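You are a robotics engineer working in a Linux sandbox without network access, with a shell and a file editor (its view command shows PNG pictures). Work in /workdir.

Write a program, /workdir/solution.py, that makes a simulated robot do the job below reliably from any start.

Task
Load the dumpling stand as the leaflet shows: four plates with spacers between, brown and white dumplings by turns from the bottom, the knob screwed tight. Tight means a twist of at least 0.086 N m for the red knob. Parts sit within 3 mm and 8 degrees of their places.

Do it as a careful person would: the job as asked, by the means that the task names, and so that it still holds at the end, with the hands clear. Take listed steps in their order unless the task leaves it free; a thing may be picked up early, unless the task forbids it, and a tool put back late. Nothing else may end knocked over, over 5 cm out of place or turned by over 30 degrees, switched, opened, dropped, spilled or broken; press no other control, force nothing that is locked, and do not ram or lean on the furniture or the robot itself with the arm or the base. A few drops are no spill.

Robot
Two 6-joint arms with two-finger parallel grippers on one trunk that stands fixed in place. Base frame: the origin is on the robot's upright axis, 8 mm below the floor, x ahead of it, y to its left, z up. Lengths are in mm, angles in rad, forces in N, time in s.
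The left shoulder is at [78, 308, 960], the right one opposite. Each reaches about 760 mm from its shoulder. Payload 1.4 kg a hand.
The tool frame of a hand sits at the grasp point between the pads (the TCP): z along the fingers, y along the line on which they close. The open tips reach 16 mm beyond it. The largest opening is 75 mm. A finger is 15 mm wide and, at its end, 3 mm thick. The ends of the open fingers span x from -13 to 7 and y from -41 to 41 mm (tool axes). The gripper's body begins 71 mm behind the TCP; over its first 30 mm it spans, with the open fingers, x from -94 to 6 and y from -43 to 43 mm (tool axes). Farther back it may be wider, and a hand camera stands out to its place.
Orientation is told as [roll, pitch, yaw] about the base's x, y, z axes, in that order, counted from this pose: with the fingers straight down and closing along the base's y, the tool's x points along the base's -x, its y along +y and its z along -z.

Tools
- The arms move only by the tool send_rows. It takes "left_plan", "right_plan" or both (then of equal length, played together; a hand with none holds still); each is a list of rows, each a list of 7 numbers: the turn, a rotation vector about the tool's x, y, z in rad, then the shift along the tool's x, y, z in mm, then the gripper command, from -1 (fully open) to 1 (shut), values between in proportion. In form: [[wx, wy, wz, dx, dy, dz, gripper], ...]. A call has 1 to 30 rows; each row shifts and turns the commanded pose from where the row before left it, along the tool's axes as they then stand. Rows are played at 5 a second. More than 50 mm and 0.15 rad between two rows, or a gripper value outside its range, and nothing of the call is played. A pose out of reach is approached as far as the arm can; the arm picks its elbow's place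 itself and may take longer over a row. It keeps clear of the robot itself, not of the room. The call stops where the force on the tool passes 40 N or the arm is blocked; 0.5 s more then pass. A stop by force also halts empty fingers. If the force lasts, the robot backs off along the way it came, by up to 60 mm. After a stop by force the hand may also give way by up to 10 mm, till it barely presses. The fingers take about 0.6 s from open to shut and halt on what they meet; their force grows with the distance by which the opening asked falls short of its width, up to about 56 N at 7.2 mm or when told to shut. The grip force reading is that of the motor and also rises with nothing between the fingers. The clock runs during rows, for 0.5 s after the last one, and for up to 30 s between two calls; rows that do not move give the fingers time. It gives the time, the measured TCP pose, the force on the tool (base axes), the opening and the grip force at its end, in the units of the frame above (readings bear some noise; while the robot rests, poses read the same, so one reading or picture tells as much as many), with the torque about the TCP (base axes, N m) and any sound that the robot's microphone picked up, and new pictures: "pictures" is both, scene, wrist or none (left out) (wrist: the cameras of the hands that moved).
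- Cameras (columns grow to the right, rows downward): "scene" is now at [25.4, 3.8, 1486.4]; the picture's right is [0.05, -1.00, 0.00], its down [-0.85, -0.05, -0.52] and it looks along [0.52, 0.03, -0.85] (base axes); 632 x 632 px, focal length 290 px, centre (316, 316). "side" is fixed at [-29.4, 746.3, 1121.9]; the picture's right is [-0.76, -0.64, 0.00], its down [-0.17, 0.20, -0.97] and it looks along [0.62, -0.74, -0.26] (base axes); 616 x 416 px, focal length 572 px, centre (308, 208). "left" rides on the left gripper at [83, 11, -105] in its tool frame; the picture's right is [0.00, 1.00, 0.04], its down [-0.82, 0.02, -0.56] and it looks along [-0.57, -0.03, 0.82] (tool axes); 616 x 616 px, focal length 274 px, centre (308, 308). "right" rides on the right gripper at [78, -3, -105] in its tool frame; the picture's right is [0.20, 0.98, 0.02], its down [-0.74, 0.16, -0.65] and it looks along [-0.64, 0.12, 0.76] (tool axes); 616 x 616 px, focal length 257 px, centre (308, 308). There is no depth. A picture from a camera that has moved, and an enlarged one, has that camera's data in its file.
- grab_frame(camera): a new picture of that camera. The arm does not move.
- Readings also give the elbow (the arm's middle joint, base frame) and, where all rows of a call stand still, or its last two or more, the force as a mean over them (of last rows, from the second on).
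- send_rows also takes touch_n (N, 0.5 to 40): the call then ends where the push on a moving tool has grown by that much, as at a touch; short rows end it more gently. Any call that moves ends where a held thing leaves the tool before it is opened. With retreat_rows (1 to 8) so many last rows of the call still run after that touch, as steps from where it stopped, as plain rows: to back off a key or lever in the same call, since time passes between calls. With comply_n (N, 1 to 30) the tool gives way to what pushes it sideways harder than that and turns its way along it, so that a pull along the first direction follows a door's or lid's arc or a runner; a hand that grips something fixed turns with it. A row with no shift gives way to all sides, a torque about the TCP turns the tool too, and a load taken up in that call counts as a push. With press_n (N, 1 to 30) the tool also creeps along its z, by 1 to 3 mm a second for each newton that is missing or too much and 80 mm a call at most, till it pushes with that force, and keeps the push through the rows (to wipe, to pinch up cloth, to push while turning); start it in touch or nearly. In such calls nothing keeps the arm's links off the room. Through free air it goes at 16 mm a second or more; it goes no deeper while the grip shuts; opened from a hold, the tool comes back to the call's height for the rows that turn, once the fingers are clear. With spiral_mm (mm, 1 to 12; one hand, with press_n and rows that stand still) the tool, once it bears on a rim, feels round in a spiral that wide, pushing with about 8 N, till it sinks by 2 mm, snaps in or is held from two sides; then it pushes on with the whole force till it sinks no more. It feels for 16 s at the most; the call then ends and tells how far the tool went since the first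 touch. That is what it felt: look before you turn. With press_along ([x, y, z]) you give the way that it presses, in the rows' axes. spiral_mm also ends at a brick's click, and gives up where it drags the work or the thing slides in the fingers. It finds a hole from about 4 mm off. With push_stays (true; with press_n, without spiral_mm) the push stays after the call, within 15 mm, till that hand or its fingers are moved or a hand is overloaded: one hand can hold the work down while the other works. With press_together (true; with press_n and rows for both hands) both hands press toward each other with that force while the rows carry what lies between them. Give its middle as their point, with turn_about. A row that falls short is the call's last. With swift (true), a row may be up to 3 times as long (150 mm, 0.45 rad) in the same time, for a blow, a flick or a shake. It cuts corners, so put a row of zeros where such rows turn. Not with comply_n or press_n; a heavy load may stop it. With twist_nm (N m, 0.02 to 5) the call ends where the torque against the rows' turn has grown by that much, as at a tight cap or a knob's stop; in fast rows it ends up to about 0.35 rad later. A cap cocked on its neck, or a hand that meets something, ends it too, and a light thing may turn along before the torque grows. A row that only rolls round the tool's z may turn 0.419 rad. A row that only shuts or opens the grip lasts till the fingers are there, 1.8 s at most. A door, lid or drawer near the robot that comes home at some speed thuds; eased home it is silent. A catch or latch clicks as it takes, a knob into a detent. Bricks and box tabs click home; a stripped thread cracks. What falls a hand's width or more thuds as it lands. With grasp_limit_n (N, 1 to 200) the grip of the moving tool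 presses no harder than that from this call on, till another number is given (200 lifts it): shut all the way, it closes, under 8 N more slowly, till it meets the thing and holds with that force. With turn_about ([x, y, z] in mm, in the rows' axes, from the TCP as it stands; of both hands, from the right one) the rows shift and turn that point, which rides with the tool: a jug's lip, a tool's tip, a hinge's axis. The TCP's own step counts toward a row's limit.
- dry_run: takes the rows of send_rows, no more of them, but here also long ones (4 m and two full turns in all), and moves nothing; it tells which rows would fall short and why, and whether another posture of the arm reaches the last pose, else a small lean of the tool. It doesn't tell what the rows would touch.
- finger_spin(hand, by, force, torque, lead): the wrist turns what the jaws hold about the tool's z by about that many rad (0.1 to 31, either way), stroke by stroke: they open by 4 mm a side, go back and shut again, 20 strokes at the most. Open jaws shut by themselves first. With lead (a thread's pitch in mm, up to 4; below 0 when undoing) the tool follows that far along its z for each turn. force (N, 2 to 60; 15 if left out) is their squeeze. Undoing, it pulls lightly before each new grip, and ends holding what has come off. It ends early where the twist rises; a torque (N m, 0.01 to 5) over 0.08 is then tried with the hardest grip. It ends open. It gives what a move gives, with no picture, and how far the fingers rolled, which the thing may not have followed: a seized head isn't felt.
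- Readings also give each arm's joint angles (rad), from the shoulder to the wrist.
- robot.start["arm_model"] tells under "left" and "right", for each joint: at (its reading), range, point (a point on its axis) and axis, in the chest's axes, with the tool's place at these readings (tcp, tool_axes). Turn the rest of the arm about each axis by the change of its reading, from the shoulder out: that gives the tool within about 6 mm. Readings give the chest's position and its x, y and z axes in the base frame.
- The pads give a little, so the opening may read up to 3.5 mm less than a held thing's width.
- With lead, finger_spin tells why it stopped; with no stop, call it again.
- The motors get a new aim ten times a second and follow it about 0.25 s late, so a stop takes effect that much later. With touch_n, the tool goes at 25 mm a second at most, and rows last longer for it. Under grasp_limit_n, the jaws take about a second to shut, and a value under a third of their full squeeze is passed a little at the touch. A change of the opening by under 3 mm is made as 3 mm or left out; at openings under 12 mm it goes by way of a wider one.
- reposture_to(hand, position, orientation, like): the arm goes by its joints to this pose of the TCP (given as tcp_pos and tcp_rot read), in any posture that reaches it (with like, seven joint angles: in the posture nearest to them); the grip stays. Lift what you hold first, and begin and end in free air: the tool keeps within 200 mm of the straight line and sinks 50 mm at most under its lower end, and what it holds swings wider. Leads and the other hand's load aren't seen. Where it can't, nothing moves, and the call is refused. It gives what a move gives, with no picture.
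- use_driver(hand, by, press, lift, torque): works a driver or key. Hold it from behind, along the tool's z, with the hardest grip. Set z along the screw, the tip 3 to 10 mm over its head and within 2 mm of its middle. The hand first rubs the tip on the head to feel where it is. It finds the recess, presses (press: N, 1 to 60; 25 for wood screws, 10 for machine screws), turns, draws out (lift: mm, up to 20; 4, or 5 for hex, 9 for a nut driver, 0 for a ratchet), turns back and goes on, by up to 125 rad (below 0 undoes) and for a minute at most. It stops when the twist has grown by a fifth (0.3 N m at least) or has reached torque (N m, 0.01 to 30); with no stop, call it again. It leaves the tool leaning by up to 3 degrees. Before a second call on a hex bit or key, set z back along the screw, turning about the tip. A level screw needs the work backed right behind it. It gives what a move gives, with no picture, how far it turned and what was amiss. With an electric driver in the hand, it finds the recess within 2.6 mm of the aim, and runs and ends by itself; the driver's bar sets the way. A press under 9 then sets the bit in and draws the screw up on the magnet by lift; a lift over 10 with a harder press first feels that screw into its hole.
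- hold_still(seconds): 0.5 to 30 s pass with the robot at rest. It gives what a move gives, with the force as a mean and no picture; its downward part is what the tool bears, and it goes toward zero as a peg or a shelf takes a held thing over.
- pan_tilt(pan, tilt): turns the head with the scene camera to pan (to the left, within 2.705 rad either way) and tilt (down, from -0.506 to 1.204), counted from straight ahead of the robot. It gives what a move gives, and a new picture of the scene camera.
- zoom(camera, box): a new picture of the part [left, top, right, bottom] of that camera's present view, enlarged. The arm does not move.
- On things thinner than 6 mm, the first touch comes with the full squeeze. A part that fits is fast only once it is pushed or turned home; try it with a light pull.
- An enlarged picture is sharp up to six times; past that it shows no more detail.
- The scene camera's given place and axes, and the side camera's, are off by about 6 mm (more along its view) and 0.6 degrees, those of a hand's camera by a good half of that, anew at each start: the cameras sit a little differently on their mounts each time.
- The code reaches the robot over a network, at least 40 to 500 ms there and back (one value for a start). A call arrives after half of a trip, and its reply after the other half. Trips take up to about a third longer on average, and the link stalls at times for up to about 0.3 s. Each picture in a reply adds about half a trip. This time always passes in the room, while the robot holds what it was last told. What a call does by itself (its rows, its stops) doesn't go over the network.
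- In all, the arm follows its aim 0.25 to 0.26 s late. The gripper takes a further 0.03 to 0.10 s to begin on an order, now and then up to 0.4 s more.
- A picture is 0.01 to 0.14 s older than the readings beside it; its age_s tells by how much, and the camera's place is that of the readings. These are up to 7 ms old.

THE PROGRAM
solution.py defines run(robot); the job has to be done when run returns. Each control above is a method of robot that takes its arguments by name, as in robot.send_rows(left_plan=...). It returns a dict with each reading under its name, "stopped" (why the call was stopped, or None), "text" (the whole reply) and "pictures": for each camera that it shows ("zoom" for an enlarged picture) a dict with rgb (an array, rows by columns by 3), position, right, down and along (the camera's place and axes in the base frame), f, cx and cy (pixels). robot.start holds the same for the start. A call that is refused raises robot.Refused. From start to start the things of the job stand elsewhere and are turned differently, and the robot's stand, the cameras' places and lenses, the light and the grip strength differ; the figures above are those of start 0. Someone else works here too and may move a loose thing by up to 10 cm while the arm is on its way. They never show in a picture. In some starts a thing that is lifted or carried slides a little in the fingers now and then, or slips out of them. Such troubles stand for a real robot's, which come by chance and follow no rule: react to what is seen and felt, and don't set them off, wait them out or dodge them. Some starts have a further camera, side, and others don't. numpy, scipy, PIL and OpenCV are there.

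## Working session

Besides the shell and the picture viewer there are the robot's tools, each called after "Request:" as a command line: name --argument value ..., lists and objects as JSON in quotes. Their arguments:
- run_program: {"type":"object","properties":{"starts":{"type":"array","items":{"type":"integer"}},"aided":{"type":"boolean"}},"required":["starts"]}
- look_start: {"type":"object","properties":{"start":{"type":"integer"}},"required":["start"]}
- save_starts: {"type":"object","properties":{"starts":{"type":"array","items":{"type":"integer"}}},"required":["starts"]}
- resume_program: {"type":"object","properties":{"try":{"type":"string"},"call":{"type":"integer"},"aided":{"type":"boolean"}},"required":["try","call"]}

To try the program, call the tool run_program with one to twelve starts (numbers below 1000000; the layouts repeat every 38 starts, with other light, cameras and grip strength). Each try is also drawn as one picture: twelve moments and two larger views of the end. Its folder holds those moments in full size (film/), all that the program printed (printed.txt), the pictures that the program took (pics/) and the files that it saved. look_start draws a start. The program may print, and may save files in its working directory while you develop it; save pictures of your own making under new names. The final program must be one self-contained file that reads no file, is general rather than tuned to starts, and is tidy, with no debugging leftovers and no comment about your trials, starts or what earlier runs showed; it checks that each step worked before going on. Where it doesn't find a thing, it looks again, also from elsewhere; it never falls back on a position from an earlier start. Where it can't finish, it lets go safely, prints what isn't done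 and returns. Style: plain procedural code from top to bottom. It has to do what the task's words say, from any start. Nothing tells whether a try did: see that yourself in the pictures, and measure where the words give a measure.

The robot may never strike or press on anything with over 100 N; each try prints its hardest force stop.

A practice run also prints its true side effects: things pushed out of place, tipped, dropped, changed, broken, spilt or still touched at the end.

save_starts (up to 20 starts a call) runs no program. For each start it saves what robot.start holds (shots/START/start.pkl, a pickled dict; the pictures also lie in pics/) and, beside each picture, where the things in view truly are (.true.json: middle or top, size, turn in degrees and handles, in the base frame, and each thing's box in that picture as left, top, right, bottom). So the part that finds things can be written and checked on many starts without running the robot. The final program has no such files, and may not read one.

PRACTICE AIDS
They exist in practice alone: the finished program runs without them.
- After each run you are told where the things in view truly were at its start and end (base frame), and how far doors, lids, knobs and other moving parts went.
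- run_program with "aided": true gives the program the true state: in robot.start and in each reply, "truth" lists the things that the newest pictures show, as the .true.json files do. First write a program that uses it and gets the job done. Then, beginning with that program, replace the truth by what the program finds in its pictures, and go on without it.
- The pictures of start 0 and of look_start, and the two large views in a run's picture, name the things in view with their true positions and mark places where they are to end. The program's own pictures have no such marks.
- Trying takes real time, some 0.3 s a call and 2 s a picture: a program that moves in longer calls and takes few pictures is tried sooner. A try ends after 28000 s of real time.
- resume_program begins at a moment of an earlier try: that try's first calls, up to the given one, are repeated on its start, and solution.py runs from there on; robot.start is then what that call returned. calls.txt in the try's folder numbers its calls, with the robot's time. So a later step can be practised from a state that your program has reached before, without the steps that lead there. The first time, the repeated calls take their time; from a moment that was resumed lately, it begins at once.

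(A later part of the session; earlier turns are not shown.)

```bash
cd /workdir && sed -n 315,425p src/5_task.py; cat src/9_dev.py
```

```text
    if not fits(on_rod(0), 0):
        steps = sorted(itertools.product(range(-160, 101, 5), range(-120, 121, 5), [0]), key=norm)
        points = (on_rod(0) + step for spare in (10, 3) for step in steps if fits(on_rod(0) + step, spare))
        grip = best_grip([stand], [spot(point) for point in itertools.islice(points, 1)])
        if grip:
            pick(robot, *grip[:4])
            set_down(robot, grip[1], stand, grip[4])
            inspect(robot, 5)


def inspect(robot, slack=2):
    """Looks at the stand with both hands."""
    for side in sorted(SIDE, key=lambda side: norm(where(ARMS[side])[:2, 3] - on_rod(0)[:2])):
        watch(robot, side)
    doubt_stand(slack)
    look(robot, SIDE, on_rod(95), 260)


def fetch(robot, kind, colour, target):
    """Gets such a part into a hand so that it can go to the target. Gives arm, part, and heading and lean."""
    for _ in range(5):
        for part in parts(state='held'):
            options = []
            for lean in target['lean'] + np.array([0, .03, -.03]):
                score, heading = best_heading(part['side'], part, part['pose'], dict(target, lean=lean))
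                options.append((score - 100 * abs(lean), heading, lean))
            score, *hold = max(options)
            trace('note', 'hold', score, np.degrees(hold), 'tilt', 180 - lean_of(part['pose']) / DEG)
            if score > -np.inf:
                T = placing(kind, part['pose'], target['point'], *hold)
                watch(robot, OTHER[part['side']], [raised(T, up) for up in np.linspace(0, target['lift'] + 20, 4)])
                return part['side'], part, hold
            put_back(robot, part)
            survey(robot)
        choices = parts(kind=kind, colour=colour, state='loose')
        choices = [part for part in choices if on_stand(part)] or choices
        if not choices:
            raise RuntimeError(f'no further {colour} {kind} is to be seen')
        for side in SIDE:
            watch(robot, side)
        grip = best_grip(choices, [target])
        if grip:
            pick(robot, *grip[:4])
        else:
            set_aside(robot, choices)
    raise RuntimeError(f'no {kind} can be brought to the stand')


def put_back(robot, part):
    targets = [spot(point, lean=lean) for point in free_places(part) for lean in (0, 90, -90)]
    set_down(robot, part['side'], part, max(targets, key=lambda target: best_heading(
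        part['side'], part, part['pose'], target)[0] - 30 * abs(target['lean'])))


# ---------------------------------------------------------------- loading the stand

CREEP = 2.5 * DEG  # a plate is dragged clockwise by about this much when the part above it is turned


def level(part):
    return apply(inv(sized(where(MODEL['stand']))), where(part)[:3, 3])[2]


def stack_height():
    return COLLAR_TOP + sum(HEIGHT[part['kind']] for part in LOADED if part['kind'] in ('plate', 'spacer'))


def drop_on_rod(part):
    """Notes that a part which has left the fingers on the rod should have slid down to its seat."""
    knob = part['kind'] == 'knob'
    turned = bearing((inv(where(MODEL['stand'])) @ where(part))[:3, 0])
    seat = shift(0, 0, (ROD_TOP - 8 if knob else stack_height()) * MODEL['scale']) @ turn(2, turned)
    attach(part, MODEL['stand'], seat, [.4, .4, 1 + knob, .02, .02, .08]).update(state='loose', doubts=0)


def left_on_rod(robot, kind):
    """The part that an interrupted step has already got onto the rod, or None."""
    for part in parts(kind=kind, state='loose'):
        if part['on'] is MODEL['stand']:
            inspect(robot)
            if not part['seen']:
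                part['state'] = 'missing'
                raise RuntimeError(f'the {kind} is not on the rod')
            return part
    return None


def start_on_rod(robot, side, part, hold):
    """Brings the held part's hole over the rod's tip, and feels that it goes on."""
    def goal(height):
        return placing(part['kind'], part['pose'], on_rod(ROD_TOP + height), *hold)

    travel(robot, side, goal(22))
    sight(robot, side, part, on_rod(130), 280)
    for _ in range(5):
        settle(robot, side, goal(7), .9, 2)
        sight(robot, side, part, on_rod(ROD_TOP), 170)
        settle(robot, side, goal(2.5), .5, 1.5)
        dip(robot, side, 17)
        trace('note', 'dip', level(part) - ROD_TOP, (where(part)[:3, 3] - on_rod(ROD_TOP))[:2])
        if level(part) < ROD_TOP - (5 if part['kind'] == 'knob' else 8):
            return
        dip(robot, side, -16)
        doubt_stand()
    raise RuntimeError(f"the {part['kind']} does not go onto the rod")


def thread(robot, kind, colour):
    """Lowers a plate or a spacer down the rod."""
    height = stack_height()


import pickle, sys, os, traceback, time, copy
np.set_printoptions(precision=2, suppress=True, linewidth=250)
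DEV = {'n': 0, 'fits': [], 'log': [], 'out': None, 't': 0, 'last': {}}
RESUME = None
def say(*a):
    if DEV['out'] is None: DEV['out'] = open('trace.txt', 'w')
    print(f"[{DEV['n']} {DEV['t']:.0f}s]", *[f'{x:.2f}' if isinstance(x, float) else x for x in a], file=DEV['out'], flush=True)
def nm(p): return (p['colour'] if p['kind'] == 'dumpling' else p['kind'])[:2] + str([i for i, x in enumerate(PARTS) if x is p][0])
def caller():
    f = sys._getframe(2); o = []
    while f and f.f_code.co_name not in ('run', 'load', 'persist'): o.append(f.f_code.co_name); f = f.f_back
    return '<'.join([n for n in o[1:] if n != 'look'][:2])
def state(): return (dict(MODEL, views={k: dict(v, rgb=np.zeros(v['rgb'].shape[:2] + (0,))) for k, v in MODEL['views'].items()}), NODES, PARTS, LOADED, ARMS, CAMERAS, DEV['n'])
def restore(fn):
    m, n, p, l, a, c, DEV['n'] = pickle.load(open(fn, 'rb')); MODEL.update(m); NODES[:] = n; PARTS[:] = p; LOADED[:] = l; ARMS.update(a); CAMERAS.update(c)
def trace(what, *a):
    if what == 'fit': DEV['fits'].append(a)
    elif what == 'look':
        pic = a[0]; name = [k for k, v in CAMERAS.items() if v is pic['camera']][0]; im = pic['rgb'].copy(); F = [t for t in DEV['fits'] if t[0] is pic]; DEV['fits'] = []
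        for t in F:
            ok = t[3] >= .55 and t[4] <= 30
            for u in t[2][::2]: cv2.circle(im, tuple(int(v) for v in np.clip((u - .5) * 16, -1e5, 1e5)), 8, (0, 255, 255) if ok else (255, 0, 255), -1, cv2.LINE_AA, 4)
        k = 1 if name == 'scene' else -1
        cv2.imwrite(f"o{pic.get('n', 0):04d}.jpg", im[::k, ::k, ::-1], [1, 88])
        say('look', name, caller(), f"s={MODEL['scale']:.3f}", len(F), ' '.join(f"{nm(t[1])}{'*' * (t[1]['state'] == 'held')}:{t[3]:.2f}/{t[4]:.0f}" + ('(%.1f %.1f %.1f|%.1f %.1f)' % (*t[7][:3], norm(t[7][3:5]) / DEG, t[7][5] / DEG) if t[1]['state'] == 'held' or t[4] > 8 else '') for t in F if t[1]['state'] == 'held' or t[3] < .55 or t[4] > 8))
    elif what == 'drive': say('  drive', a[0], a[1], a[2].astype(int), (a[3] * 1e3).round(1), 'F', DEV['last'].get(a[0] + '_ft_force'), 'gap', DEV['last'].get(a[0] + '_finger_gap'))
    elif what == 'settle': say(' settle', caller(), *a)
    elif what == 'plan': b = a[1]; say('PLAN', float(a[0]), *([nm(b[0]), middle(b[0]).round(), b[1], np.degrees(b[2:4]).round(), b[4]['point'].round(), b[4].get('lean', '')] if b else []))
    elif what == 'note': say('NOTE', *a)
    elif what == 'seek': DEV['fits'] = []; say('seek', nm(a[0]), np.array(a[1]) if len(a[1]) < 20 else (np.argmax(a[1]), np.sort(a[1])[-4:]))
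    elif what == 'candidate':
        if a[2] and (DEV['n'] > 8 or a[0]['state'] != 'loose' or lean_of(a[0]['pose']) > .3): say('FOUND' if a[0]['state'] == 'loose' else 'cand', nm(a[0]), float(a[1]), middle(a[0]).round(), 'lean', lean_of(a[0]['pose']) / DEG, *[float(t[3]) for t in DEV['fits'][-1:]])
        DEV['fits'] = []
    elif what == 'step': say('STEP', *a, [(nm(p), round(float(p['doubts']), 1)) for p in known_parts() if p['doubts'] > .9]); pickle.dump(state(), open(f"c{DEV['n']:04d}.pkl", 'wb'))
class Proxy:
    def __init__(s, robot): s.r = robot; s.start = robot.start; s.Refused = robot.Refused; s.truth = {}; s.keep('start', {}, robot.start)
    def keep(s, name, kw, r):
        for p in (r.get('pictures') or {}).values(): p['n'] = DEV['n']
        DEV['log'].append((name, kw, {k: ({c: {a: b for a, b in p.items() if a != 'rgb'} for c, p in v.items()} if k == 'pictures' else v) for k, v in r.items()}))
        if 'time_s' in r: DEV['t'] = r['time_s']; DEV['last'] = r
        extra = [l for l in r['text'].split('\n') if l and not l.startswith(('left_', 'right_', 'time_s', 'chest', 'head')) and 'times; it has' not in l and l != 'taken' and 'joints allow' not in l]
        if extra and name != 'start': say('TEXT', name, extra)
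        for i, t in enumerate(r.get('truth') or []):
            v = (*t['centre'], t.get('tilt'), t.get('yaw')); old = s.truth.setdefault(t['name'], set())
            if v not in old and name != 'start' and (DEV['n'] > 30 or t['name'] == 'stand foot'): say('TRUTH', t['name'], v)
            old.add(v)
    def __getattr__(s, name):
        def call(**kw):
            r = getattr(s.r, name)(**kw); DEV['n'] += 1; s.keep(name, kw, r); return r
        return call
_run = run
def run(robot):
    try:
        if RESUME: MODEL['vacant'] = []; restore(RESUME); robot = Proxy(robot); load(robot); withdraw(robot)
        else: _run(Proxy(robot))
    except BaseException: say(traceback.format_exc()); print(traceback.format_exc().splitlines()[-1])
    finally: pickle.dump(DEV['log'], open('log.pkl', 'wb')); say('END', len(LOADED), 'cpu', time.process_time())
```

```bash
cd /workdir && cat src/1_geometry.py src/2_model.py
```

```text
"""Loads the dumpling stand: plate, three dumplings and spacer, tier by tier, then screws the knob on.

Cameras, arms and parts are nodes of one model with a common covariance. Every picture refines it by
fitting the parts' outlines, which also calibrates the arms. Lengths are in mm, angles in rad.
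"""
import itertools

import cv2
import numpy as np
from scipy.spatial import ConvexHull, cKDTree
from scipy.spatial.transform import Rotation

DEG = np.pi / 180
SIDE = {'left': 1, 'right': -1}
OTHER = {'left': 'right', 'right': 'left'}
RNG = np.random.default_rng(0)
norm = np.linalg.norm
inv = np.linalg.inv


# ---------------------------------------------------------------- poses and kinematics

JOINT_AXES = (2, 1, 1, 1, 2, 0)
LINKS = ((20, 0, 0), (0, 0, 264), (245, 0, 60), (74, 0, 0), (0, 0, 0), (166.3, 0, -44))
JOINT_LIMITS = np.array([1.7, 1.5, 3.05, 1.536, 1.536, 2.06])
GEAR_PLAY = .0035
DOWN = np.diag([-1., 1, -1, 1])


def motion(v):
    """The pose given by a shift and a rotation vector."""
    T = np.eye(4)
    T[:3, :3] = cv2.Rodrigues(np.array(v[3:6], float))[0]
    T[:3, 3] = v[:3]
    return T


def vector(T):
    return np.r_[T[:3, 3], cv2.Rodrigues(T[:3, :3].copy())[0].ravel()]


def shift(x, y, z):
    return np.array([[1, 0, 0, x], [0, 1, 0, y], [0, 0, 1, z], [0, 0, 0, 1.]])


def turn(axis, angle):
    T = np.eye(4)
    i, j = (axis + 1) % 3, (axis + 2) % 3
    T[i, i] = T[j, j] = np.cos(angle)
    T[j, i] = np.sin(angle)
    T[i, j] = -T[j, i]
    return T


def apply(T, points):
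    return np.asarray(points) @ T[:3, :3].T + T[:3, 3]


def adjoint(T):
    x, y, z = T[:3, 3]
    A = np.zeros((6, 6))
    A[:3, :3] = A[3:, 3:] = T[:3, :3]
    A[:3, 3:] = np.array([[0, -z, y], [z, 0, -x], [-y, x, 0]]) @ T[:3, :3]
    return A


def wrap(angle, period=2 * np.pi):
    return (angle + period / 2) % period - period / 2


def bearing(v):
    return np.arctan2(v[1], v[0])


def lean_of(T):
    return np.arccos(np.clip(T[2, 2], -1, 1))


def raised(T, height):
    return shift(0, 0, height) @ T


def attitude(heading, tilt):
    """A hand whose fingers close level and are tilted from straight down toward the heading."""
    return turn(2, heading) @ turn(1, -tilt) @ DOWN


def between(A, B, step, angle=0.12):
    """Poses along the straight way from A to B, without A."""
    v = vector(inv(A) @ B)
    n = int(max(norm(v[:3]) / step, norm(v[3:]) / angle)) + 1
    return [A @ motion(v * k / n) for k in range(1, n + 1)]


def arm_base(side):
    return shift(60, 300 * SIDE[side], 960)


def chain(q):
    """The frames of the six joints and of the tool, in the arm's base."""
    T = np.eye(4)
    frames = []
    for axis, angle, link in zip(JOINT_AXES, q - [0, 0, np.pi / 2, 0, 0, 0], LINKS):
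        frames.append(T @ turn(axis, angle))
        T = frames[-1] @ shift(*link)
    return frames + [T @ turn(1, np.pi / 2)]


def jacobian(frames):
    back = inv(frames[6])
    return np.array([adjoint(back @ F)[:, 3 + axis] for F, axis in zip(frames, JOINT_AXES)]).T


def solve(T):
    """The joint angles for a tool pose in the arm's base, and how far the arm is from full stretch."""
    wrist = apply(T, [-44, 0, -166.3])
    swing = bearing(wrist)
    R = turn(2, -swing) @ T
    yaw = np.arcsin(np.clip(R[1, 2], -1, 1))
    pitch = np.arctan2(-R[0, 2], -R[2, 2]) + np.pi / 2
    rest = turn(2, -yaw) @ turn(1, -pitch) @ R
    roll = np.arctan2(rest[2, 1], rest[1, 1])
    out, up = norm(wrist[:2]) - 20 - 74 * np.cos(pitch), wrist[2] + 74 * np.sin(pitch)
    upper, fore, span = 264, np.hypot(245, 60), np.hypot(out, up)
    bend = np.arccos(np.clip((span ** 2 - upper ** 2 - fore ** 2) / (2 * upper * fore), -1, 1))
    shoulder = np.arctan2(out, up) - np.arctan2(fore * np.sin(bend), upper + fore * np.cos(bend))
    elbow = bend + np.arctan2(60, 245)
    nod = pitch + np.pi / 2 - shoulder - elbow
    return np.array([swing, shoulder, elbow, nod, yaw, roll]), (upper + fore - span) / 120


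def agility(q):
    """How far the arm is from the singular postures of its elbow and wrist, from 0 to 1."""
    return np.sin(q[2] - np.arctan2(60, 245)) * np.cos(q[4])


def gravity_torques(frames):
    torques = np.zeros(6)
    origins = np.array([F[:3, 3] for F in frames[:6]])
    axes = np.array([F[:3, axis] for F, axis in zip(frames, JOINT_AXES)])
    for joint, mass, centre in ((1, 1.3, (0, 0, 132)), (2, .95, (122, 0, 30)), (3, .83, (70, 0, 30)),
                                (5, .6, (81, 0, 0))):
        lever = apply(frames[joint], centre) - origins
        torques[:joint + 1] += (9.81e-3 * mass * (lever[:, 0] * axes[:, 1] - lever[:, 1] * axes[:, 0]))[:joint + 1]
    return torques


# ---------------------------------------------------------------- shapes at full size

ROD_TOP, COLLAR_TOP, WELL_RING, WELL_FLOOR, TRAY_FLOOR, TRAY_RIM = 195, 15.6, 40, 2.8, 4, 14
HEIGHT = {'stand': ROD_TOP, 'plate': 24, 'spacer': 22, 'knob': 42.2, 'dumpling': 36.6}
RADIUS = {'stand': 56.5, 'plate': 69, 'spacer': 9, 'knob': 15.5, 'dumpling': 18}
MIDDLE = {'stand': 6, 'plate': 11, 'spacer': 11, 'knob': 23, 'dumpling': 14}
ROUGHNESS = {'stand': .15, 'plate': .2, 'spacer': .15, 'knob': .45, 'dumpling': .55}
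WELLS = [turn(2, k * 120 * DEG) @ shift(WELL_RING, 0, 0) for k in range(3)]

# Turned profiles as (radius, height, mark). A ring marked 1 shows as a silhouette, 2 as a ridge, 3 as a groove.
BUN = [(0, 0, 0), (13, 0, 1), (16.1, 3.1, 1), (17.8, 8.3, 1), (18, 14.5, 1), (15.5, 20.7, 1), (10.5, 27, 1),
       (4.4, 32.1, 1), (1.4, 36.6, 1), (0, 36.6, 0)]
PROFILES = {
    'stand': [((0, 0, 0), [(0, 0, 0), (56.5, 0, 1), (56.5, 6.3, 2), (13, 8.5, 3), (11.1, 15.6, 2), (4, 15.6, 0),
                           (4, 191, 1), (2, 195, 1), (0, 195, 0)])],
    'plate': [((0, 0, 0), [(0, 10, 0), (69, 10, 0), (69, 11, 2), (9, 11, 0), (9, 23.7, 2), (4.6, 24, 2),
                           (4.6, 23.9, 0)])]
    + [(well[:3, 3], [(26, 11, 0), (24, 11, 2), (15, WELL_FLOOR, 3), (0, WELL_FLOOR, 0)]) for well in WELLS],
    'spacer': [((0, 0, 0), [(0, 0, 0), (9, .3, 1), (9, 21.7, 2), (4.6, 22, 2), (4.6, 21.9, 0)])],
    'knob': [((0, 0, 0), [(0, 0, 0), (11, 0, 1), (11, 23, 0), (15.5, 26, 1), (15.5, 38.7, 1), (12.2, 42.2, 1),
                          (0, 42.2, 0)])],
    'dumpling': [((0, 0, 0), BUN)],
}


def rings(profile):
    """Points on circles round the z axis."""
    return np.array([(r * np.cos(a), r * np.sin(a), z) for r, z, *_ in profile
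                     for a in np.linspace(0, 2 * np.pi, int(8 + r / 2), endpoint=False)])


def solid(points):
    """A convex body: its corners, its face planes and a ball round it."""
    points = np.array(points, float)
    hull = ConvexHull(points)
    centre = (points.min(0) + points.max(0)) / 2
    return {'corners': points[hull.vertices], 'planes': np.unique(hull.equations.round(3), axis=0),
            'centre': centre, 'reach': norm(points - centre, axis=1).max()}


def box(xs, ys, zs):
    return solid(list(itertools.product(xs, ys, zs)))


def cylinder(r, low, high):
    return solid(rings([(r, low), (r, high)]))


SOLIDS = {
    'stand': [cylinder(56.5, 0, 6.3), cylinder(11.5, 0, COLLAR_TOP), cylinder(4, 0, 193)],
    'plate': [cylinder(69, 9.5, 11), cylinder(9, 0, 24)]
    + [solid(apply(well, rings([(16, 2), (24, 10)]))) for well in WELLS],
    'spacer': [cylinder(9, 0, 22)],
    'knob': [cylinder(11, 0, 26), solid(rings([(11, 23), (15.5, 26), (15.5, 38.7), (12.2, 42.2)]))],
    'dumpling': [solid(rings([(13, 0), (18, 7), (17.5, 17), (1, 36.6)]))],
}
SKINS = {
    'stand': rings([(56.5, 6.3), (35, 7), (12, COLLAR_TOP)] + [(4, z) for z in range(27, ROD_TOP + 1, 8)]),
    'plate': np.vstack([rings([(69, 11), (9, 18), (9, 24)])] + [apply(well, rings([(24, 11)])) for well in WELLS]),
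    'spacer': rings([(9, 8), (9, 15), (9, 22)]),
    'knob': rings([(11, 0), (11, 12), (15.5, 26), (15.5, 38.7), (12, 42.2)]),
    'dumpling': rings(BUN[1:-1]),
}

# The hand in the tool frame. A finger is given as (x, z, thickness).
FINGER = [(7, 16, 3), (-5, 16, 3), (7, -50, 27), (7, -65, 27), (-91, -50, 25), (-93, -65, 27)]
HAND = [box((-93, 6), (-45, 45), (-65, -90)), box((-75, -13), (-31, 31), (-90, -200)),
        box((-20, 80), (-12, 12), (-110, -130))]
WRIST = box((-30, 104), (-36, 36), (-30, 75))
FOREARM = box((0, 245), (-36, 36), (25, 95))


# ---------------------------------------------------------------- the model of arms, cameras and parts

UNKNOWNS = 215
MODEL = {'used': 1, 'scale': .96, 'cov': np.zeros((UNKNOWNS, UNKNOWNS))}
NODES, PARTS, LOADED, ARMS, CAMERAS = [], [], [], {}, {}

# An arm's unknowns: joint offsets, sag under gravity, gear play, and a rest that changes with the posture.
ARM_MEAN = np.r_[np.zeros(6), .0008, .0005, .007, .007, GEAR_PLAY, 0, np.zeros(6)]
ARM_REST = np.array([.002, .001, .001, .002, .003, .003])
ARM_SIGMA = np.r_[.012, .012, .006, .01, .05, .05, .001, .001, .004, .004, .0015, .003, ARM_REST]


def new_node(size=6, **fields):
    node = dict(fields, at=slice(MODEL['used'], MODEL['used'] + size))
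    MODEL['used'] += size
    NODES.append(node)
    return node


def loosen(node, sigma):
    MODEL['cov'][node['at'], node['at']] += np.diag(np.square(sigma))


def attach(node, parent, pose, sigma):
    """Puts a node on a parent, with an uncertainty of its own."""
    node.update(on=parent, pose=pose)
    MODEL['cov'][node['at']] = 0
    MODEL['cov'][:, node['at']] = 0
    loosen(node, sigma)
    return node


def error_basis(arm, q):
    torques = gravity_torques(chain(q))
    one = np.eye(6)
    return np.c_[one, np.diag(torques)[:, 1:5], one[0] * arm['play'], one[4] * np.tanh(torques[4] / .05), one]


def where(node):
    """A node's true pose in the base frame."""
    return np.eye(4) if node is None else where(node['on']) @ node['pose']


def sensitivity(node):
    """How a node moves, in its own axes, with each unknown."""
    if node is None:
        return np.zeros((6, UNKNOWNS))
    J = adjoint(inv(node['pose'])) @ sensitivity(node['on'])
    J[:, node['at']] = jacobian(node['frames']) @ node['basis'] if 'errors' in node else np.eye(6)
    return J


def pose_arm(arm):
    arm['frames'] = chain(arm['q'] + arm['basis'] @ arm['errors'])
    arm['pose'] = arm['frames'][6]


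def absorb(G, prior, information, step):
    """Takes in a fit: G maps the unknowns to its variables, which moved by step from their prior."""
    gain = MODEL['cov'] @ G.T
    change = gain @ np.linalg.solve(prior, step)
    cov = MODEL['cov'] - gain @ np.linalg.solve(np.eye(len(G)) + information @ prior, information) @ gain.T
    MODEL['cov'] = (cov + cov.T) / 2
    MODEL['scale'] += change[0]
    for node in NODES:
        if 'errors' in node:
            node['errors'] += change[node['at']]
            pose_arm(node)
        else:
            node['pose'] = node['pose'] @ motion(change[node['at']])


def read_tool(reply, side):
    T = shift(*reply[side + '_tcp_pos'])
    T[:3, :3] = Rotation.from_euler('xyz', reply[side + '_tcp_rot']).as_matrix()
    return T @ DOWN


def read_camera(picture):
    T = shift(*picture['position'])
    T[:3, :3] = Rotation.from_matrix(np.c_[picture['right'], picture['down'], picture['along']]).as_matrix()
    return T


def read_joints(reply, side):
    """The joint angles, sharpened by the finer reading of the tool's place."""
    j, s = reply[side + '_joint angles'], SIDE[side]
    q = np.array([-s * j[0], j[1], j[3], j[4], s * (j[5] - np.pi / 2), -s * j[6]])
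    frames = chain(q)
    weight = np.repeat([.01, 1], 3)
    J = weight[:, None] * jacobian(frames)
    miss = weight * vector(inv(arm_base(side) @ frames[6]) @ read_tool(reply, side))
    return q + np.linalg.solve(np.eye(6) + J.T @ J, J.T @ miss)


def take_readings(reply):
    for side, arm in ARMS.items():
        q = read_joints(reply, side)
        play = np.clip(arm['play'] - (q[0] - arm['q'][0]) / GEAR_PLAY, -1, 1)
        keep = np.exp(-norm(q - arm['q']) / .8 - np.eye(6)[0] * abs(play - arm['play']) / 15)
        rest = slice(arm['at'].stop - 6, arm['at'].stop)
        MODEL['cov'][rest] *= keep[:, None]
        MODEL['cov'][:, rest] *= keep
        MODEL['cov'][rest, rest] += np.diag((1 - keep ** 2) * ARM_REST ** 2)
        arm['errors'][-6:] *= keep
        arm.update(q=q, play=play, gap=reply[side + '_finger_gap'], squeeze=reply[side + '_gripper_force'])
        arm['basis'] = error_basis(arm, q)
        pose_arm(arm)
    return reply


def build_model(reply):
    MODEL['cov'][0, 0] = .04 ** 2
    MODEL['board'] = attach(new_node(), None, shift(0, 0, 746), [0, 0, 15, 0, 0, 0])
    for side in SIDE:
        base = attach(new_node(), None, arm_base(side), [6, 6, 6, .012, .015, 0])
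        q = read_joints(reply, side)
        arm = new_node(len(ARM_MEAN), side=side, errors=ARM_MEAN.copy(), q=q, play=0, grip=-1,
                       aim=read_tool(reply, side), sag=np.zeros(6), friction=FRICTION)
        ARMS[side] = attach(arm, base, np.eye(4), ARM_SIGMA)
        mount = inv(read_tool(reply, side)) @ read_camera(reply['pictures'][side])
        CAMERAS[side] = attach(new_node(), arm, mount, np.repeat([2.5, .004], 3))
    CAMERAS['scene'] = attach(new_node(), None, read_camera(reply['pictures']['scene']), np.zeros(6))
    for kind, colour, count in (('plate', 'steel', 4), ('stand', 'steel', 1), ('dumpling', 'brown', 6),
                                ('dumpling', 'white', 6), ('knob', 'red', 1), ('spacer', 'black', 3)):
        for _ in range(count):
            PARTS.append(new_node(kind=kind, colour=colour, state='missing', on=None, pose=np.eye(4), doubts=0))
    MODEL.update(stand=parts(kind='stand')[0], views=reply['pictures'], tray=np.zeros((0, 3)), vacant=[], troubles=0)
    take_readings(reply)


def parts(**wanted):
    return [part for part in PARTS if all(part[key] == value for key, value in wanted.items())]


def known_parts():
    return [part for part in PARTS if part['state'] != 'missing']


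def sized(T):
    """A part's pose, made to take points of the full-size shape."""
    return T @ np.diag([MODEL['scale']] * 3 + [1])


def middle(part):
    return apply(sized(where(part)), [0, 0, MIDDLE[part['kind']]])


def on_rod(height):
    return apply(sized(where(MODEL['stand'])), [0, 0, height])


def tiers():
    return [part for part in LOADED if part['kind'] == 'plate']


def top_tiers(count):
    return [part for plate in tiers()[-count:] for part in LOADED if part is plate or part['on'] is plate]


def held(side):
    return parts(state='held', side=side)


def arm_solids(side, gap):
    """The bodies of an arm, each with the number of the frame that carries it."""
    fingers = [solid([(x, sign * (gap / 2 + y), z) for x, z, thick in FINGER for y in (0, thick)])
               for sign in (1, -1)]
    camera = solid(apply(CAMERAS[side]['pose'], list(itertools.product((-12, 12), (-12, 12), (-26, -1)))))
    return [(6, body) for body in fingers + HAND + [camera]] + [(3, WRIST), (2, FOREARM)]
```

```bash
cd /workdir && cat src/3_vision.py; cat /tmp/h.py; cat mk.sh sm.sh tr.sh
```

```text
# ---------------------------------------------------------------- seeing

def outline(kind, eye, step):
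    """Points and tangents of the edges that a full-size part shows to an eye given in its frame."""
    points, tangents = [], []
    for centre, profile in PROFILES[kind]:
        e = eye - centre
        away, facing = norm(e[:2]), bearing(e)
        slopes = np.diff(np.array(profile)[:, :2], axis=0)
        for i, (r, z, mark) in enumerate(profile[:-1]):
            if mark and (mark < 3 or e[2] > .3 * away):
                a = np.linspace(0, 2 * np.pi, int(np.clip(2 * np.pi * r / step, 16, 120)), endpoint=False)
                below, above = (dz * (away * np.cos(a) - r) > dr * (e[2] - z) for dr, dz in slopes[i - 1:i + 1])
                shows = (below ^ above, below | above, below & above)[mark - 1]
                if mark == 3 and slopes[i - 1, 1] < 0:
                    t = slopes[i - 1, 1] / (z - e[2])
                    shows &= abs((1 - t) * r * np.exp(1j * a) + t * away) < profile[i - 1][0] - 1
                a = facing + a[shows]
                points.append(centre + np.c_[r * np.cos(a), r * np.sin(a), z + 0 * a])
                tangents.append(np.c_[-np.sin(a), np.cos(a), 0 * a])
            dr, dz = slopes[i]
            if dz > .5 and abs(r + dr * (e[2] - z) / dz) < away:
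                n = max(1, int(np.hypot(dr, dz) / step))
                t = (np.arange(n) + .5) / n
                for a in facing + np.array([1, -1]) * np.arccos((r + dr * (e[2] - z) / dz) / away):
                    points.append(centre + np.c_[(r + t * dr) * np.cos(a), (r + t * dr) * np.sin(a), z + t * dz])
                    tangents.append(np.tile([dr * np.cos(a), dr * np.sin(a), dz], (n, 1)) / np.hypot(dr, dz))
    points, tangents = np.vstack(points), np.vstack(tangents)
    own = {'plate': SOLIDS['plate'][1:2], 'knob': SOLIDS['knob'], 'stand': SOLIDS['stand'][1:]}.get(kind, [])
    free = ~hidden(eye, points, [(np.eye(4), body) for body in own], -1)
    return points[free], tangents[free]


def hidden(eye, points, bodies, margin):
    """Which of the points are hidden from the eye by the bodies, each given with its inverse pose."""
    result = np.zeros(len(points), bool)
    for back, body in bodies:
        start = apply(back, eye)
        rays = apply(back, points) - start
        nearest = np.clip(rays @ (body['centre'] - start) / (rays ** 2).sum(1), 0, 1)
        near = norm(start + nearest[:, None] * rays - body['centre'], axis=1) < body['reach'] + margin
        if near.any():
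            rate = rays[near] @ body['planes'][:, :3].T + 1e-9
            t = (margin - body['planes'] @ np.r_[start, 1]) / rate
            result[near] |= np.where(rate < 0, t, 0).max(1) < np.where(rate > 0, t, 1).min(1)
    return result


def project(picture, points):
    return [picture['cx'], picture['cy']] + picture['f'] * points[..., :2] / np.maximum(points[..., 2:], 1)


def sample(image, pixels):
    return cv2.remap(image, np.clip(pixels - .5, -9, 2000).astype(np.float32), None, cv2.INTER_LINEAR)


def normals(picture, T, points, tangents):
    pixels = project(picture, apply(T, points))
    along = project(picture, apply(T, points + .01 * tangents)) - pixels
    return pixels, along[:, ::-1] * [-1, 1] / (norm(along, axis=1, keepdims=True) + 1e-12)


def edge_score(picture, pixels, across, blur):
    """How well each column of pixels lies on edges that run the right way."""
    if blur not in picture:
        gx, gy = (cv2.Sobel(picture['smooth'], cv2.CV_32F, i, 1 - i) / 8 for i in (1, 0))
        xx, xy, yy = (gx * gx).sum(2), (gx * gy).sum(2), (gy * gy).sum(2)
        picture[blur] = cv2.GaussianBlur(np.dstack([xx - yy, 2 * xy]) / (xx + yy + 40)[..., None], (0, 0), blur)
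    way = np.c_[across[:, 0] ** 2 - across[:, 1] ** 2, 2 * across.prod(1)]
    return np.einsum('nkc,nc->k', sample(picture[blur], pixels), way) / len(way)


def nearest_edges(picture, pixels, across, reach):
    """The distance across the outline to the picture's edge at each pixel, and that edge's strength."""
    k = np.arange(-np.ceil(reach) - 1, np.ceil(reach) + 1.01, .5)
    line = pixels[:, None] + k[:, None] * across[:, None]
    along = (across[:, ::-1] * [1, -1])[:, None]
    colours = sum(sample(picture['smooth'], line + side * along) for side in (-1.5, 0, 1.5)) / 3
    g = norm(colours[:, 2:] - colours[:, :-2], axis=2)
    k = k[2:-2]
    peaks = (g[:, 1:-1] >= g[:, :-2]) & (g[:, 1:-1] > g[:, 2:])
    j = (peaks * np.sqrt(g[:, 1:-1]) * np.exp(-.5 * (k / reach) ** 2)).argmax(1)
    before, peak, after = (g[np.arange(len(j)), j + i] for i in range(3))
    return k[j] + .25 * (before - after) / np.minimum(before - 2 * peak + after, -1e-6), peak * peaks.any(1)


def blockers(picture, part):
    bodies = [(inv(sized(where(other))), body) for other in known_parts() if other is not part
              for body in SOLIDS[other['kind']]]
    return bodies + picture['arms']


def match(picture, part):
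    """Fits a part's outline. Gives the shares of it on edges and in view, how far it had to move, and the fit."""
    camera, kind, scale = picture['camera'], part['kind'], MODEL['scale']
    T = inv(where(camera)) @ where(part)
    size = picture['rgb'].shape[1::-1]
    pixel = norm(apply(T, [0, 0, HEIGHT[kind] / 2])) / picture['f']
    squash = np.eye(3)
    if kind == 'dumpling' and part['state'] == 'held':
        squash -= (1 - part['on']['gap'] / 2 / RADIUS[kind] / scale) * np.outer(*[part['pose'][1, :3]] * 2)
    eye = inv(squash) @ inv(T)[:3, 3] / scale
    points, tangents = np.array(outline(kind, eye, np.clip(2 * pixel, 1, 3))) @ squash
    ahead = apply(sized(T), points)
    pixels = project(picture, ahead)
    seen = (pixels > 6).all(1) & (pixels < np.subtract(size, 6)).all(1) & (ahead[:, 2] > 30)
    if seen.sum() > 12:
        seen[seen] = ~hidden(where(camera)[:3, 3], apply(where(camera), ahead[seen]), blockers(picture, part), 1)
    if seen.sum() <= 12 or seen.mean() < .12 or RADIUS[kind] < 5 * pixel:
        return 0, 0, 0, None
    points, tangents = points[seen], tangents[seen]

    # The variables: the part's pose against the camera, the common scale, and a swelling of this outline alone.
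    G = np.vstack([sensitivity(part) - adjoint(inv(T)) @ sensitivity(camera), np.eye(1, UNKNOWNS),
                   np.zeros(UNKNOWNS)])
    noise = np.hypot(ROUGHNESS[kind], .3 * pixel)
    own = np.r_[[.6 * noise] * 3, [.5 * noise / max(RADIUS[kind], HEIGHT[kind])] * 3, 1e-4,
                .003 + .7 * noise / RADIUS[kind]]
    prior = G @ MODEL['cov'] @ G.T + np.diag(own ** 2)
    swell = points - [0, 0, MIDDLE[kind]]
    flow = np.dstack([np.tile(axis, (len(points), 1)) for axis in np.eye(3)]
                     + [np.cross(axis, scale * points) for axis in np.eye(3)] + [points, swell])

    def predict(step):
        moved = T @ motion(step)
        shape = (scale + step[6]) * points + step[7] * swell
        pixels, across = normals(picture, moved, shape, tangents)
        v, dv = apply(moved, shape)[..., None], moved[:3, :3] @ flow
        slope = picture['f'] * (dv[:, :2] - v[:, :2] * dv[:, 2:] / v[:, 2:]) / v[:, 2:]
        return pixels, across, slope, np.einsum('nc,nck->nk', across, slope)

    step = np.zeros(8)
    pixels, across, slope, A = predict(step)
    spread = np.sqrt(((A @ prior) * A).sum(1).mean())
    root, best, width = np.linalg.cholesky(prior), np.zeros(8), 1.7
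    while width * spread > 1.5:
        draws = best + width * np.vstack([np.zeros(8), RNG.normal(size=(500, 8))])
        few = slice(None, None, len(points) // 120 + 1)
        moved = pixels[few, None] + (slope[few] @ root @ (draws - best).T).transpose(0, 2, 1)
        score = edge_score(picture, moved, across[few], 3 if width * spread > 6 else 1.5)
        best = draws[(score - .003 * (draws ** 2).sum(1)).argmax()]
        step, width = root @ best, width / 3
        pixels, across, slope, A = predict(step)
    sigma = noise / pixel
    for reach in np.array([4, 3, 2.5, 2, 1.5]) + 1.5 * sigma:
        offsets, strength = nearest_edges(picture, pixels, across, reach)
        offsets = np.clip(offsets, -2 * reach, 2 * reach)
        target, miss = offsets + A @ step, offsets
        for _ in range(3):
            weight = (strength > 4) / (1 + (3 * miss / reach) ** 2) ** 2 / sigma ** 2
            weight *= min(.5, np.sqrt(3 / len(points)))
            information = A.T @ (A * weight[:, None])
            step = np.linalg.solve(inv(prior) + information, A.T @ (weight * target))
            miss = target - A @ step
        pixels, across, slope, A = predict(step)
    quality = np.mean((abs(miss) < .5 + 1.2 * sigma) & (strength > 6))
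    surprise = step @ np.linalg.solve(prior, step)
    trace('fit', picture, part, pixels, quality, surprise, seen.mean(), spread, step)
    return quality * (surprise < 30), seen.mean(), surprise, (G, prior, information, step)


def fit(picture, part, least=.55):
    """Refines the model by a part's outline, and weighs up how far the picture bears the part out."""
    quality, share, _, result = match(picture, part)
    part['doubts'] = np.clip(part['doubts'] + 4 * share * (.5 - quality), 0, 3)
    if quality >= least:
        absorb(*result)
        part['seen'] = True
    return quality >= least


def confirmed(part):
    return part['seen'] and part['doubts'] < .5


def seek(picture, node, moves, group):
    """Makes that one of the moves of a node with which a group of parts fits the picture best."""
    start, scores = node['pose'], []
    for move in moves:
        node['pose'] = start @ move
        quality, share, surprise = np.array([match(picture, part)[:3] for part in group]).T
        weights = share * [RADIUS[part['kind']] for part in group]
        scores.append(quality * np.exp(-surprise / 60) @ weights / (weights.sum() + 5))
    node['pose'] = start @ moves[np.argmax(scores)]
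    trace('seek', node, scores)


def prepare(name, picture):
    arms = [(inv(where(arm['on']) @ arm['frames'][joint]), body) for side, arm in ARMS.items()
            for joint, body in arm_solids(side, arm['gap'])[:3 if side == name else None]]
    return dict(picture, camera=CAMERAS[name], arms=arms,
                smooth=cv2.GaussianBlur(picture['rgb'].astype(np.float32), (0, 0), .8))


def orient(picture):
    """Finds roughly how a camera on an arm that is not yet calibrated is turned."""
    camera = picture['camera']
    rays, across = [], []
    for part in known_parts():
        T = sized(inv(where(camera)) @ where(part))
        points, tangents = outline(part['kind'], inv(T)[:3, 3], 8)
        rays.append(apply(T, points)[::2])
        across.append(normals(picture, T, points, tangents)[1][::2])
    rays, across = np.vstack(rays), np.vstack(across)
    free = ~hidden(where(camera)[:3, 3], apply(where(camera), rays), picture['arms'], 3)
    best = np.zeros(3)
    for blur, step, n in ((3, .014, 11), (1.5, .005, 3)):
        turns = best + step * np.array(list(itertools.product(range(-n, n + 1), repeat=3)))
        scores = [edge_score(picture, project(picture, (rays[free] @ Rotation.from_rotvec(some).as_matrix())
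                                              .transpose(1, 0, 2)), across[free], blur)
                  for some in np.array_split(turns, 20)]
        best = turns[np.concatenate(scores).argmax()]
    G = sensitivity(camera)[3:]
    absorb(G, G @ MODEL['cov'] @ G.T, np.eye(3) / .015 ** 2, best)


def study(picture):
    """Fits all known parts in a picture, the large and near ones first."""
    G = sensitivity(picture['camera'])[3:]
    if np.trace(G @ MODEL['cov'] @ G.T) > .045 ** 2:
        orient(picture)
    eye = where(picture['camera'])[:3, 3]
    for part in sorted(known_parts(), key=lambda p: norm(where(p)[:3, 3] - eye) / RADIUS[p['kind']]):
        fit(picture, part)
    trace('look', picture)


def colour_mask(picture, colour):
    r, g, b = np.moveaxis(picture['smooth'] + 5, 2, 0)
    light = np.percentile(g, 90)
    return {'red': (r > 2 * g) & (r > 1.8 * b),
            'black': (np.maximum(r, g) < .45 * light) & (r < 1.35 * g) & (g < 1.3 * r),
            'brown': (r > 1.15 * g) & (r < 2.2 * g) & (g < .7 * light),
            'white': (g > .6 * light) & (b > .6 * r) & (g < 1.2 * r),
            'green': (g > 1.2 * r) & (g > 1.4 * b)}[colour].astype(np.float32)


def on_board(picture, pixels, height):
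    """Where the rays through the pixels pass that height over the board, in the board's frame."""
    T = inv(where(MODEL['board'])) @ where(picture['camera'])
    rays = np.c_[(pixels - [picture['cx'], picture['cy']]) / picture['f'], np.ones(len(pixels))] @ T[:3, :3].T
    return T[:3, 3] + rays * (height - T[2, 3]) / rays[:, 2:]


def resting_poses(kind):
    """The ways in which a full-size part can lie, with its middle over the origin."""
    if kind == 'plate':
        return [turn(2, a * DEG) for a in range(0, 120, 8)]
    if kind == 'stand':
        return [np.eye(4)]
    floor, height, tip = {'knob': (0, 14.8, 80), 'spacer': (0, 9, 90), 'dumpling': (TRAY_FLOOR, 20, 125)}[kind]
    return [shift(0, 0, floor)] + [shift(0, 0, height) @ turn(2, a * DEG) @ turn(1, tip * DEG)
                                   @ shift(0, 0, -MIDDLE[kind]) for a in range(0, 360, 20)]


def pose_scores(picture, spots, T, points, tangents, blur):
    view = inv(where(picture['camera'])) @ where(MODEL['board'])
    across = normals(picture, view @ shift(*spots.mean(0)) @ T, points, tangents)[1]
    rays = apply(view @ T, points)[:, None]
    return np.concatenate([edge_score(picture, project(picture, rays + some @ view[:3, :3].T), across, blur)
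                           for some in np.array_split(spots, len(spots) // 4000 + 1)])


def candidates(picture, kind, colour, floor, farthest):
    """Places in a picture where such a part may lie on a floor: (score, pose on the board, picture)."""
    eye = (inv(where(MODEL['board'])) @ where(picture['camera']))[:3, 3]
    rows, columns = np.mgrid[:picture['rgb'].shape[0]:2, :picture['rgb'].shape[1]:2]
    spots = on_board(picture, np.c_[columns.ravel(), rows.ravel()] + .5, floor + MIDDLE[kind]) - [0, 0, MIDDLE[kind]]
    width = min(RADIUS[kind], 20) * picture['f'] / np.median(norm(spots - eye, axis=1))
    if colour == 'steel':
        sizes, rim = [.94, .98, 1.02, 1.06], rings([(RADIUS[kind], MIDDLE[kind])])
        likely = np.max([pose_scores(picture, spots, sized(np.eye(4)), size * rim, np.cross([0, 0, .02], rim), 1.5)
                         for size in sizes], axis=0) - .22
    else:
        sizes, mask = [1], colour_mask(picture, colour)
        inner, outer = (cv2.GaussianBlur(mask, (0, 0), k * width)[::2, ::2].ravel() for k in (.5, 2))
        edges = pose_scores(picture, spots, sized(np.eye(4)), *outline(kind, eye - np.median(spots, axis=0), 3), 3)
        likely = (inner > .6) * (edges + (inner - outer) / 2) - .15
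    peaks = (likely > 0) & (likely == cv2.dilate(likely.reshape(rows.shape), np.ones((int(width) | 1,) * 2)).ravel())
    within = norm(spots[:, :2] - on_rod(0)[:2], axis=1) < 62 if floor else spots[:, 0] < farthest
    found = []
    for peak in spots[peaks & within & (spots[:, 0] > 170) & (abs(spots[:, 1]) < 750)]:
        near = spots[norm(spots - peak, axis=1) < MIDDLE[kind]]
        tries = []
        for rest, size in itertools.product(resting_poses(kind), sizes):
            points, tangents = outline(kind, apply(inv(rest), eye - peak), 2 + RADIUS[kind] / 10)
            scores = pose_scores(picture, near, sized(rest), size * points, tangents, 1.5)
            tries.append((scores.max() - .03 * lean_of(rest), shift(*near[scores.argmax()]) @ rest, picture))
            if len(tries) >= len(sizes) and max(t[0] for t in tries) < .12:
                break
        found.append(max(tries, key=lambda t: t[0]))
    return found


def find_missing(pictures):
    """Looks for the missing parts on the board, and for small ones also on the top plate."""
    for kind, colour in dict.fromkeys((part['kind'], part['colour']) for part in parts(state='missing')):
        floors = [0] + [plate['pose'][2, 3] + 4 for plate in tiers()[-1:] if kind != 'plate']
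        farthest = max(part['home'][0] + 115 if 'home' in part else 830
                       for part in parts(kind=kind, state='missing') + [MODEL['stand']])
        found = [entry for picture in pictures for floor in floors
                 for entry in candidates(picture, kind, colour, floor, farthest)]
        for score, pose, picture in sorted(found, key=lambda entry: -entry[0]):
            wanted = parts(kind=kind, colour=colour, state='missing')
            if not wanted or score < .2:
                break
            part = wanted[0]
            rest = [3, 3, 3, .08, .08, .15] if kind == 'dumpling' or 'home' in part else [3, 3, .2, .003, .003, .15]
            attach(part, MODEL['board'], pose, np.abs(adjoint(inv(pose) * [1, 1, 1, 0])) @ rest)
            taken = [(middle(other), 1.4 * min(RADIUS[kind], RADIUS[other['kind']], 20)) for other in known_parts()]
            taken += [(middle(other), 55) for other in parts(kind='plate', state='loose')]
            taken += [(point, 11) for point in MODEL['vacant'] if picture['camera'] is CAMERAS['scene']]
            apart = all(norm(middle(part) - point) > radius for point, radius in taken)
            if apart and fit(picture, part, {'steel': .55, 'white': .75}.get(colour, .65)):
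                part.update(state='loose', doubts=0)
                part.setdefault('home', np.r_[middle(part)[:2], TRAY_FLOOR * (kind == 'dumpling')])
            trace('candidate', part, score, apart)


def find_tray(pictures):
    """Points on the rim of the tray, whose green lining lies round the dumplings."""
    green = []
    for picture in pictures:
        mask = cv2.morphologyEx(colour_mask(picture, 'green'), cv2.MORPH_OPEN, np.ones((5, 5)))
        green.append(on_board(picture, np.argwhere(mask)[::5, ::-1], 8)[:, :2])
    green = np.vstack(green)
    dumplings = [middle(part)[:2] for part in parts(kind='dumpling', state='loose')]
    green = green[norm(green - np.median(dumplings, axis=0), axis=1) < 260] if dumplings else []
    if len(green) > 500:
        centre, size, angle = cv2.minAreaRect(green.astype(np.float32))
        corners = cv2.boxPoints((centre, np.add(size, 8), angle))
        rim = np.vstack([np.linspace(a, b, 50) for a, b in zip(corners, np.roll(corners, 1, 0))])
        MODEL['tray'] = np.c_[rim, np.full(len(rim), TRAY_RIM)]
import collections
RESUME='/workdir/runs/019_start11/c0063.pkl'
class Done(Exception): pass
CUR = {}
def grasp(robot, side, kind):
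    w = 33 * MODEL['scale']
    def g(gap, n=1, **kw):
        r = take_readings(robot.send_rows(**{side + '_plan': [[0,0,0,0,0,0,1-x/37.5] for x in np.atleast_1d(gap).tolist()]*n}, **kw))
        return r[side + '_finger_gap'], r[side + '_gripper_force'], bool(r['stopped'])
    send(robot, side, [ARMS[side]['q'] + ARMS[side]['sag']])
    o = []; rest = []
    for i in range(N):
        o.append(CUR['f'](g, w))
        ph = ph if i and o[-1][1] > 2.7 else RNG.uniform(0, 3)
        g(w + 10 + ph, 2, grasp_limit_n=200)
        rest.append(o[-1][0] + o[-1][1] / .85)
        if o[-1][0] < w - 8 or i > 4 and np.median(rest[-3:]) < np.median(rest[-13:-3]) - 1.5: break
    c = collections.defaultdict(list)
    for a in o: c[round(a[0] - w)].append(a)
    print(CUR['name'], 'n', len(o), *['%d/%.1fx%d%s' % (k, np.mean([a[1] for a in v]), len(v), '!%d' % sum(a[2] for a in v) if any(a[2] for a in v) else '') for k, v in sorted(c.items())], '| rest %.1f %.1f' % (np.median(rest[:3]) - w, np.median(rest[-5:]) - w))
    ARMS[side]['aim'] = read_tool(DEV['last'], side) if any(a[2] for a in o) else ARMS[side]['aim']
    raise Done
def load(robot):
    todo = parts(kind='dumpling', state='loose')
    MODEL['troubles'] = 2
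    for CUR['name'], CUR['f'] in VARIANTS.items():
        watch(robot, 'right')
        grip = best_grip(todo, [spot(middle(todo[0]) + [0, 0, 100])])
        todo = [p for p in todo if p is not grip[0]]
        try: pick(robot, *grip[:4])
        except Done: pass
        back_off(robot, grip[1])
#!/bin/sh
cat /workdir/src/[1-9]_*.py "$@" > /workdir/solution.py
#!/bin/bash
# sm.sh run-prefix [max lines]
for d in /workdir/runs/$1*; do echo "== $(basename $d)"; awk '/STEP/{st=$4" "$5} /TROUBLE|TEXT|END|FOUND|^[A-Za-z]*Error/{print "("st") "$0}' $d/trace.txt | sed 's/; the commanded pose is now the measured one//; s/NOTE TROUBLE/!/' | cut -c1-${W:-150} | head -${2:-25}; done
#!/bin/bash
# tr.sh run from to [exclude-regex]
awk -v a=$2 -v b=$3 '{ if (match($0,/^\[[0-9]+/)) n=substr($0,2,RLENGTH-1)+0; if (n>=a && n<=b) print }' /workdir/runs/$1/trace.txt | grep -v -E "taken|joints allow|${4:-@@@}" | cut -c1-${W:-170}
```

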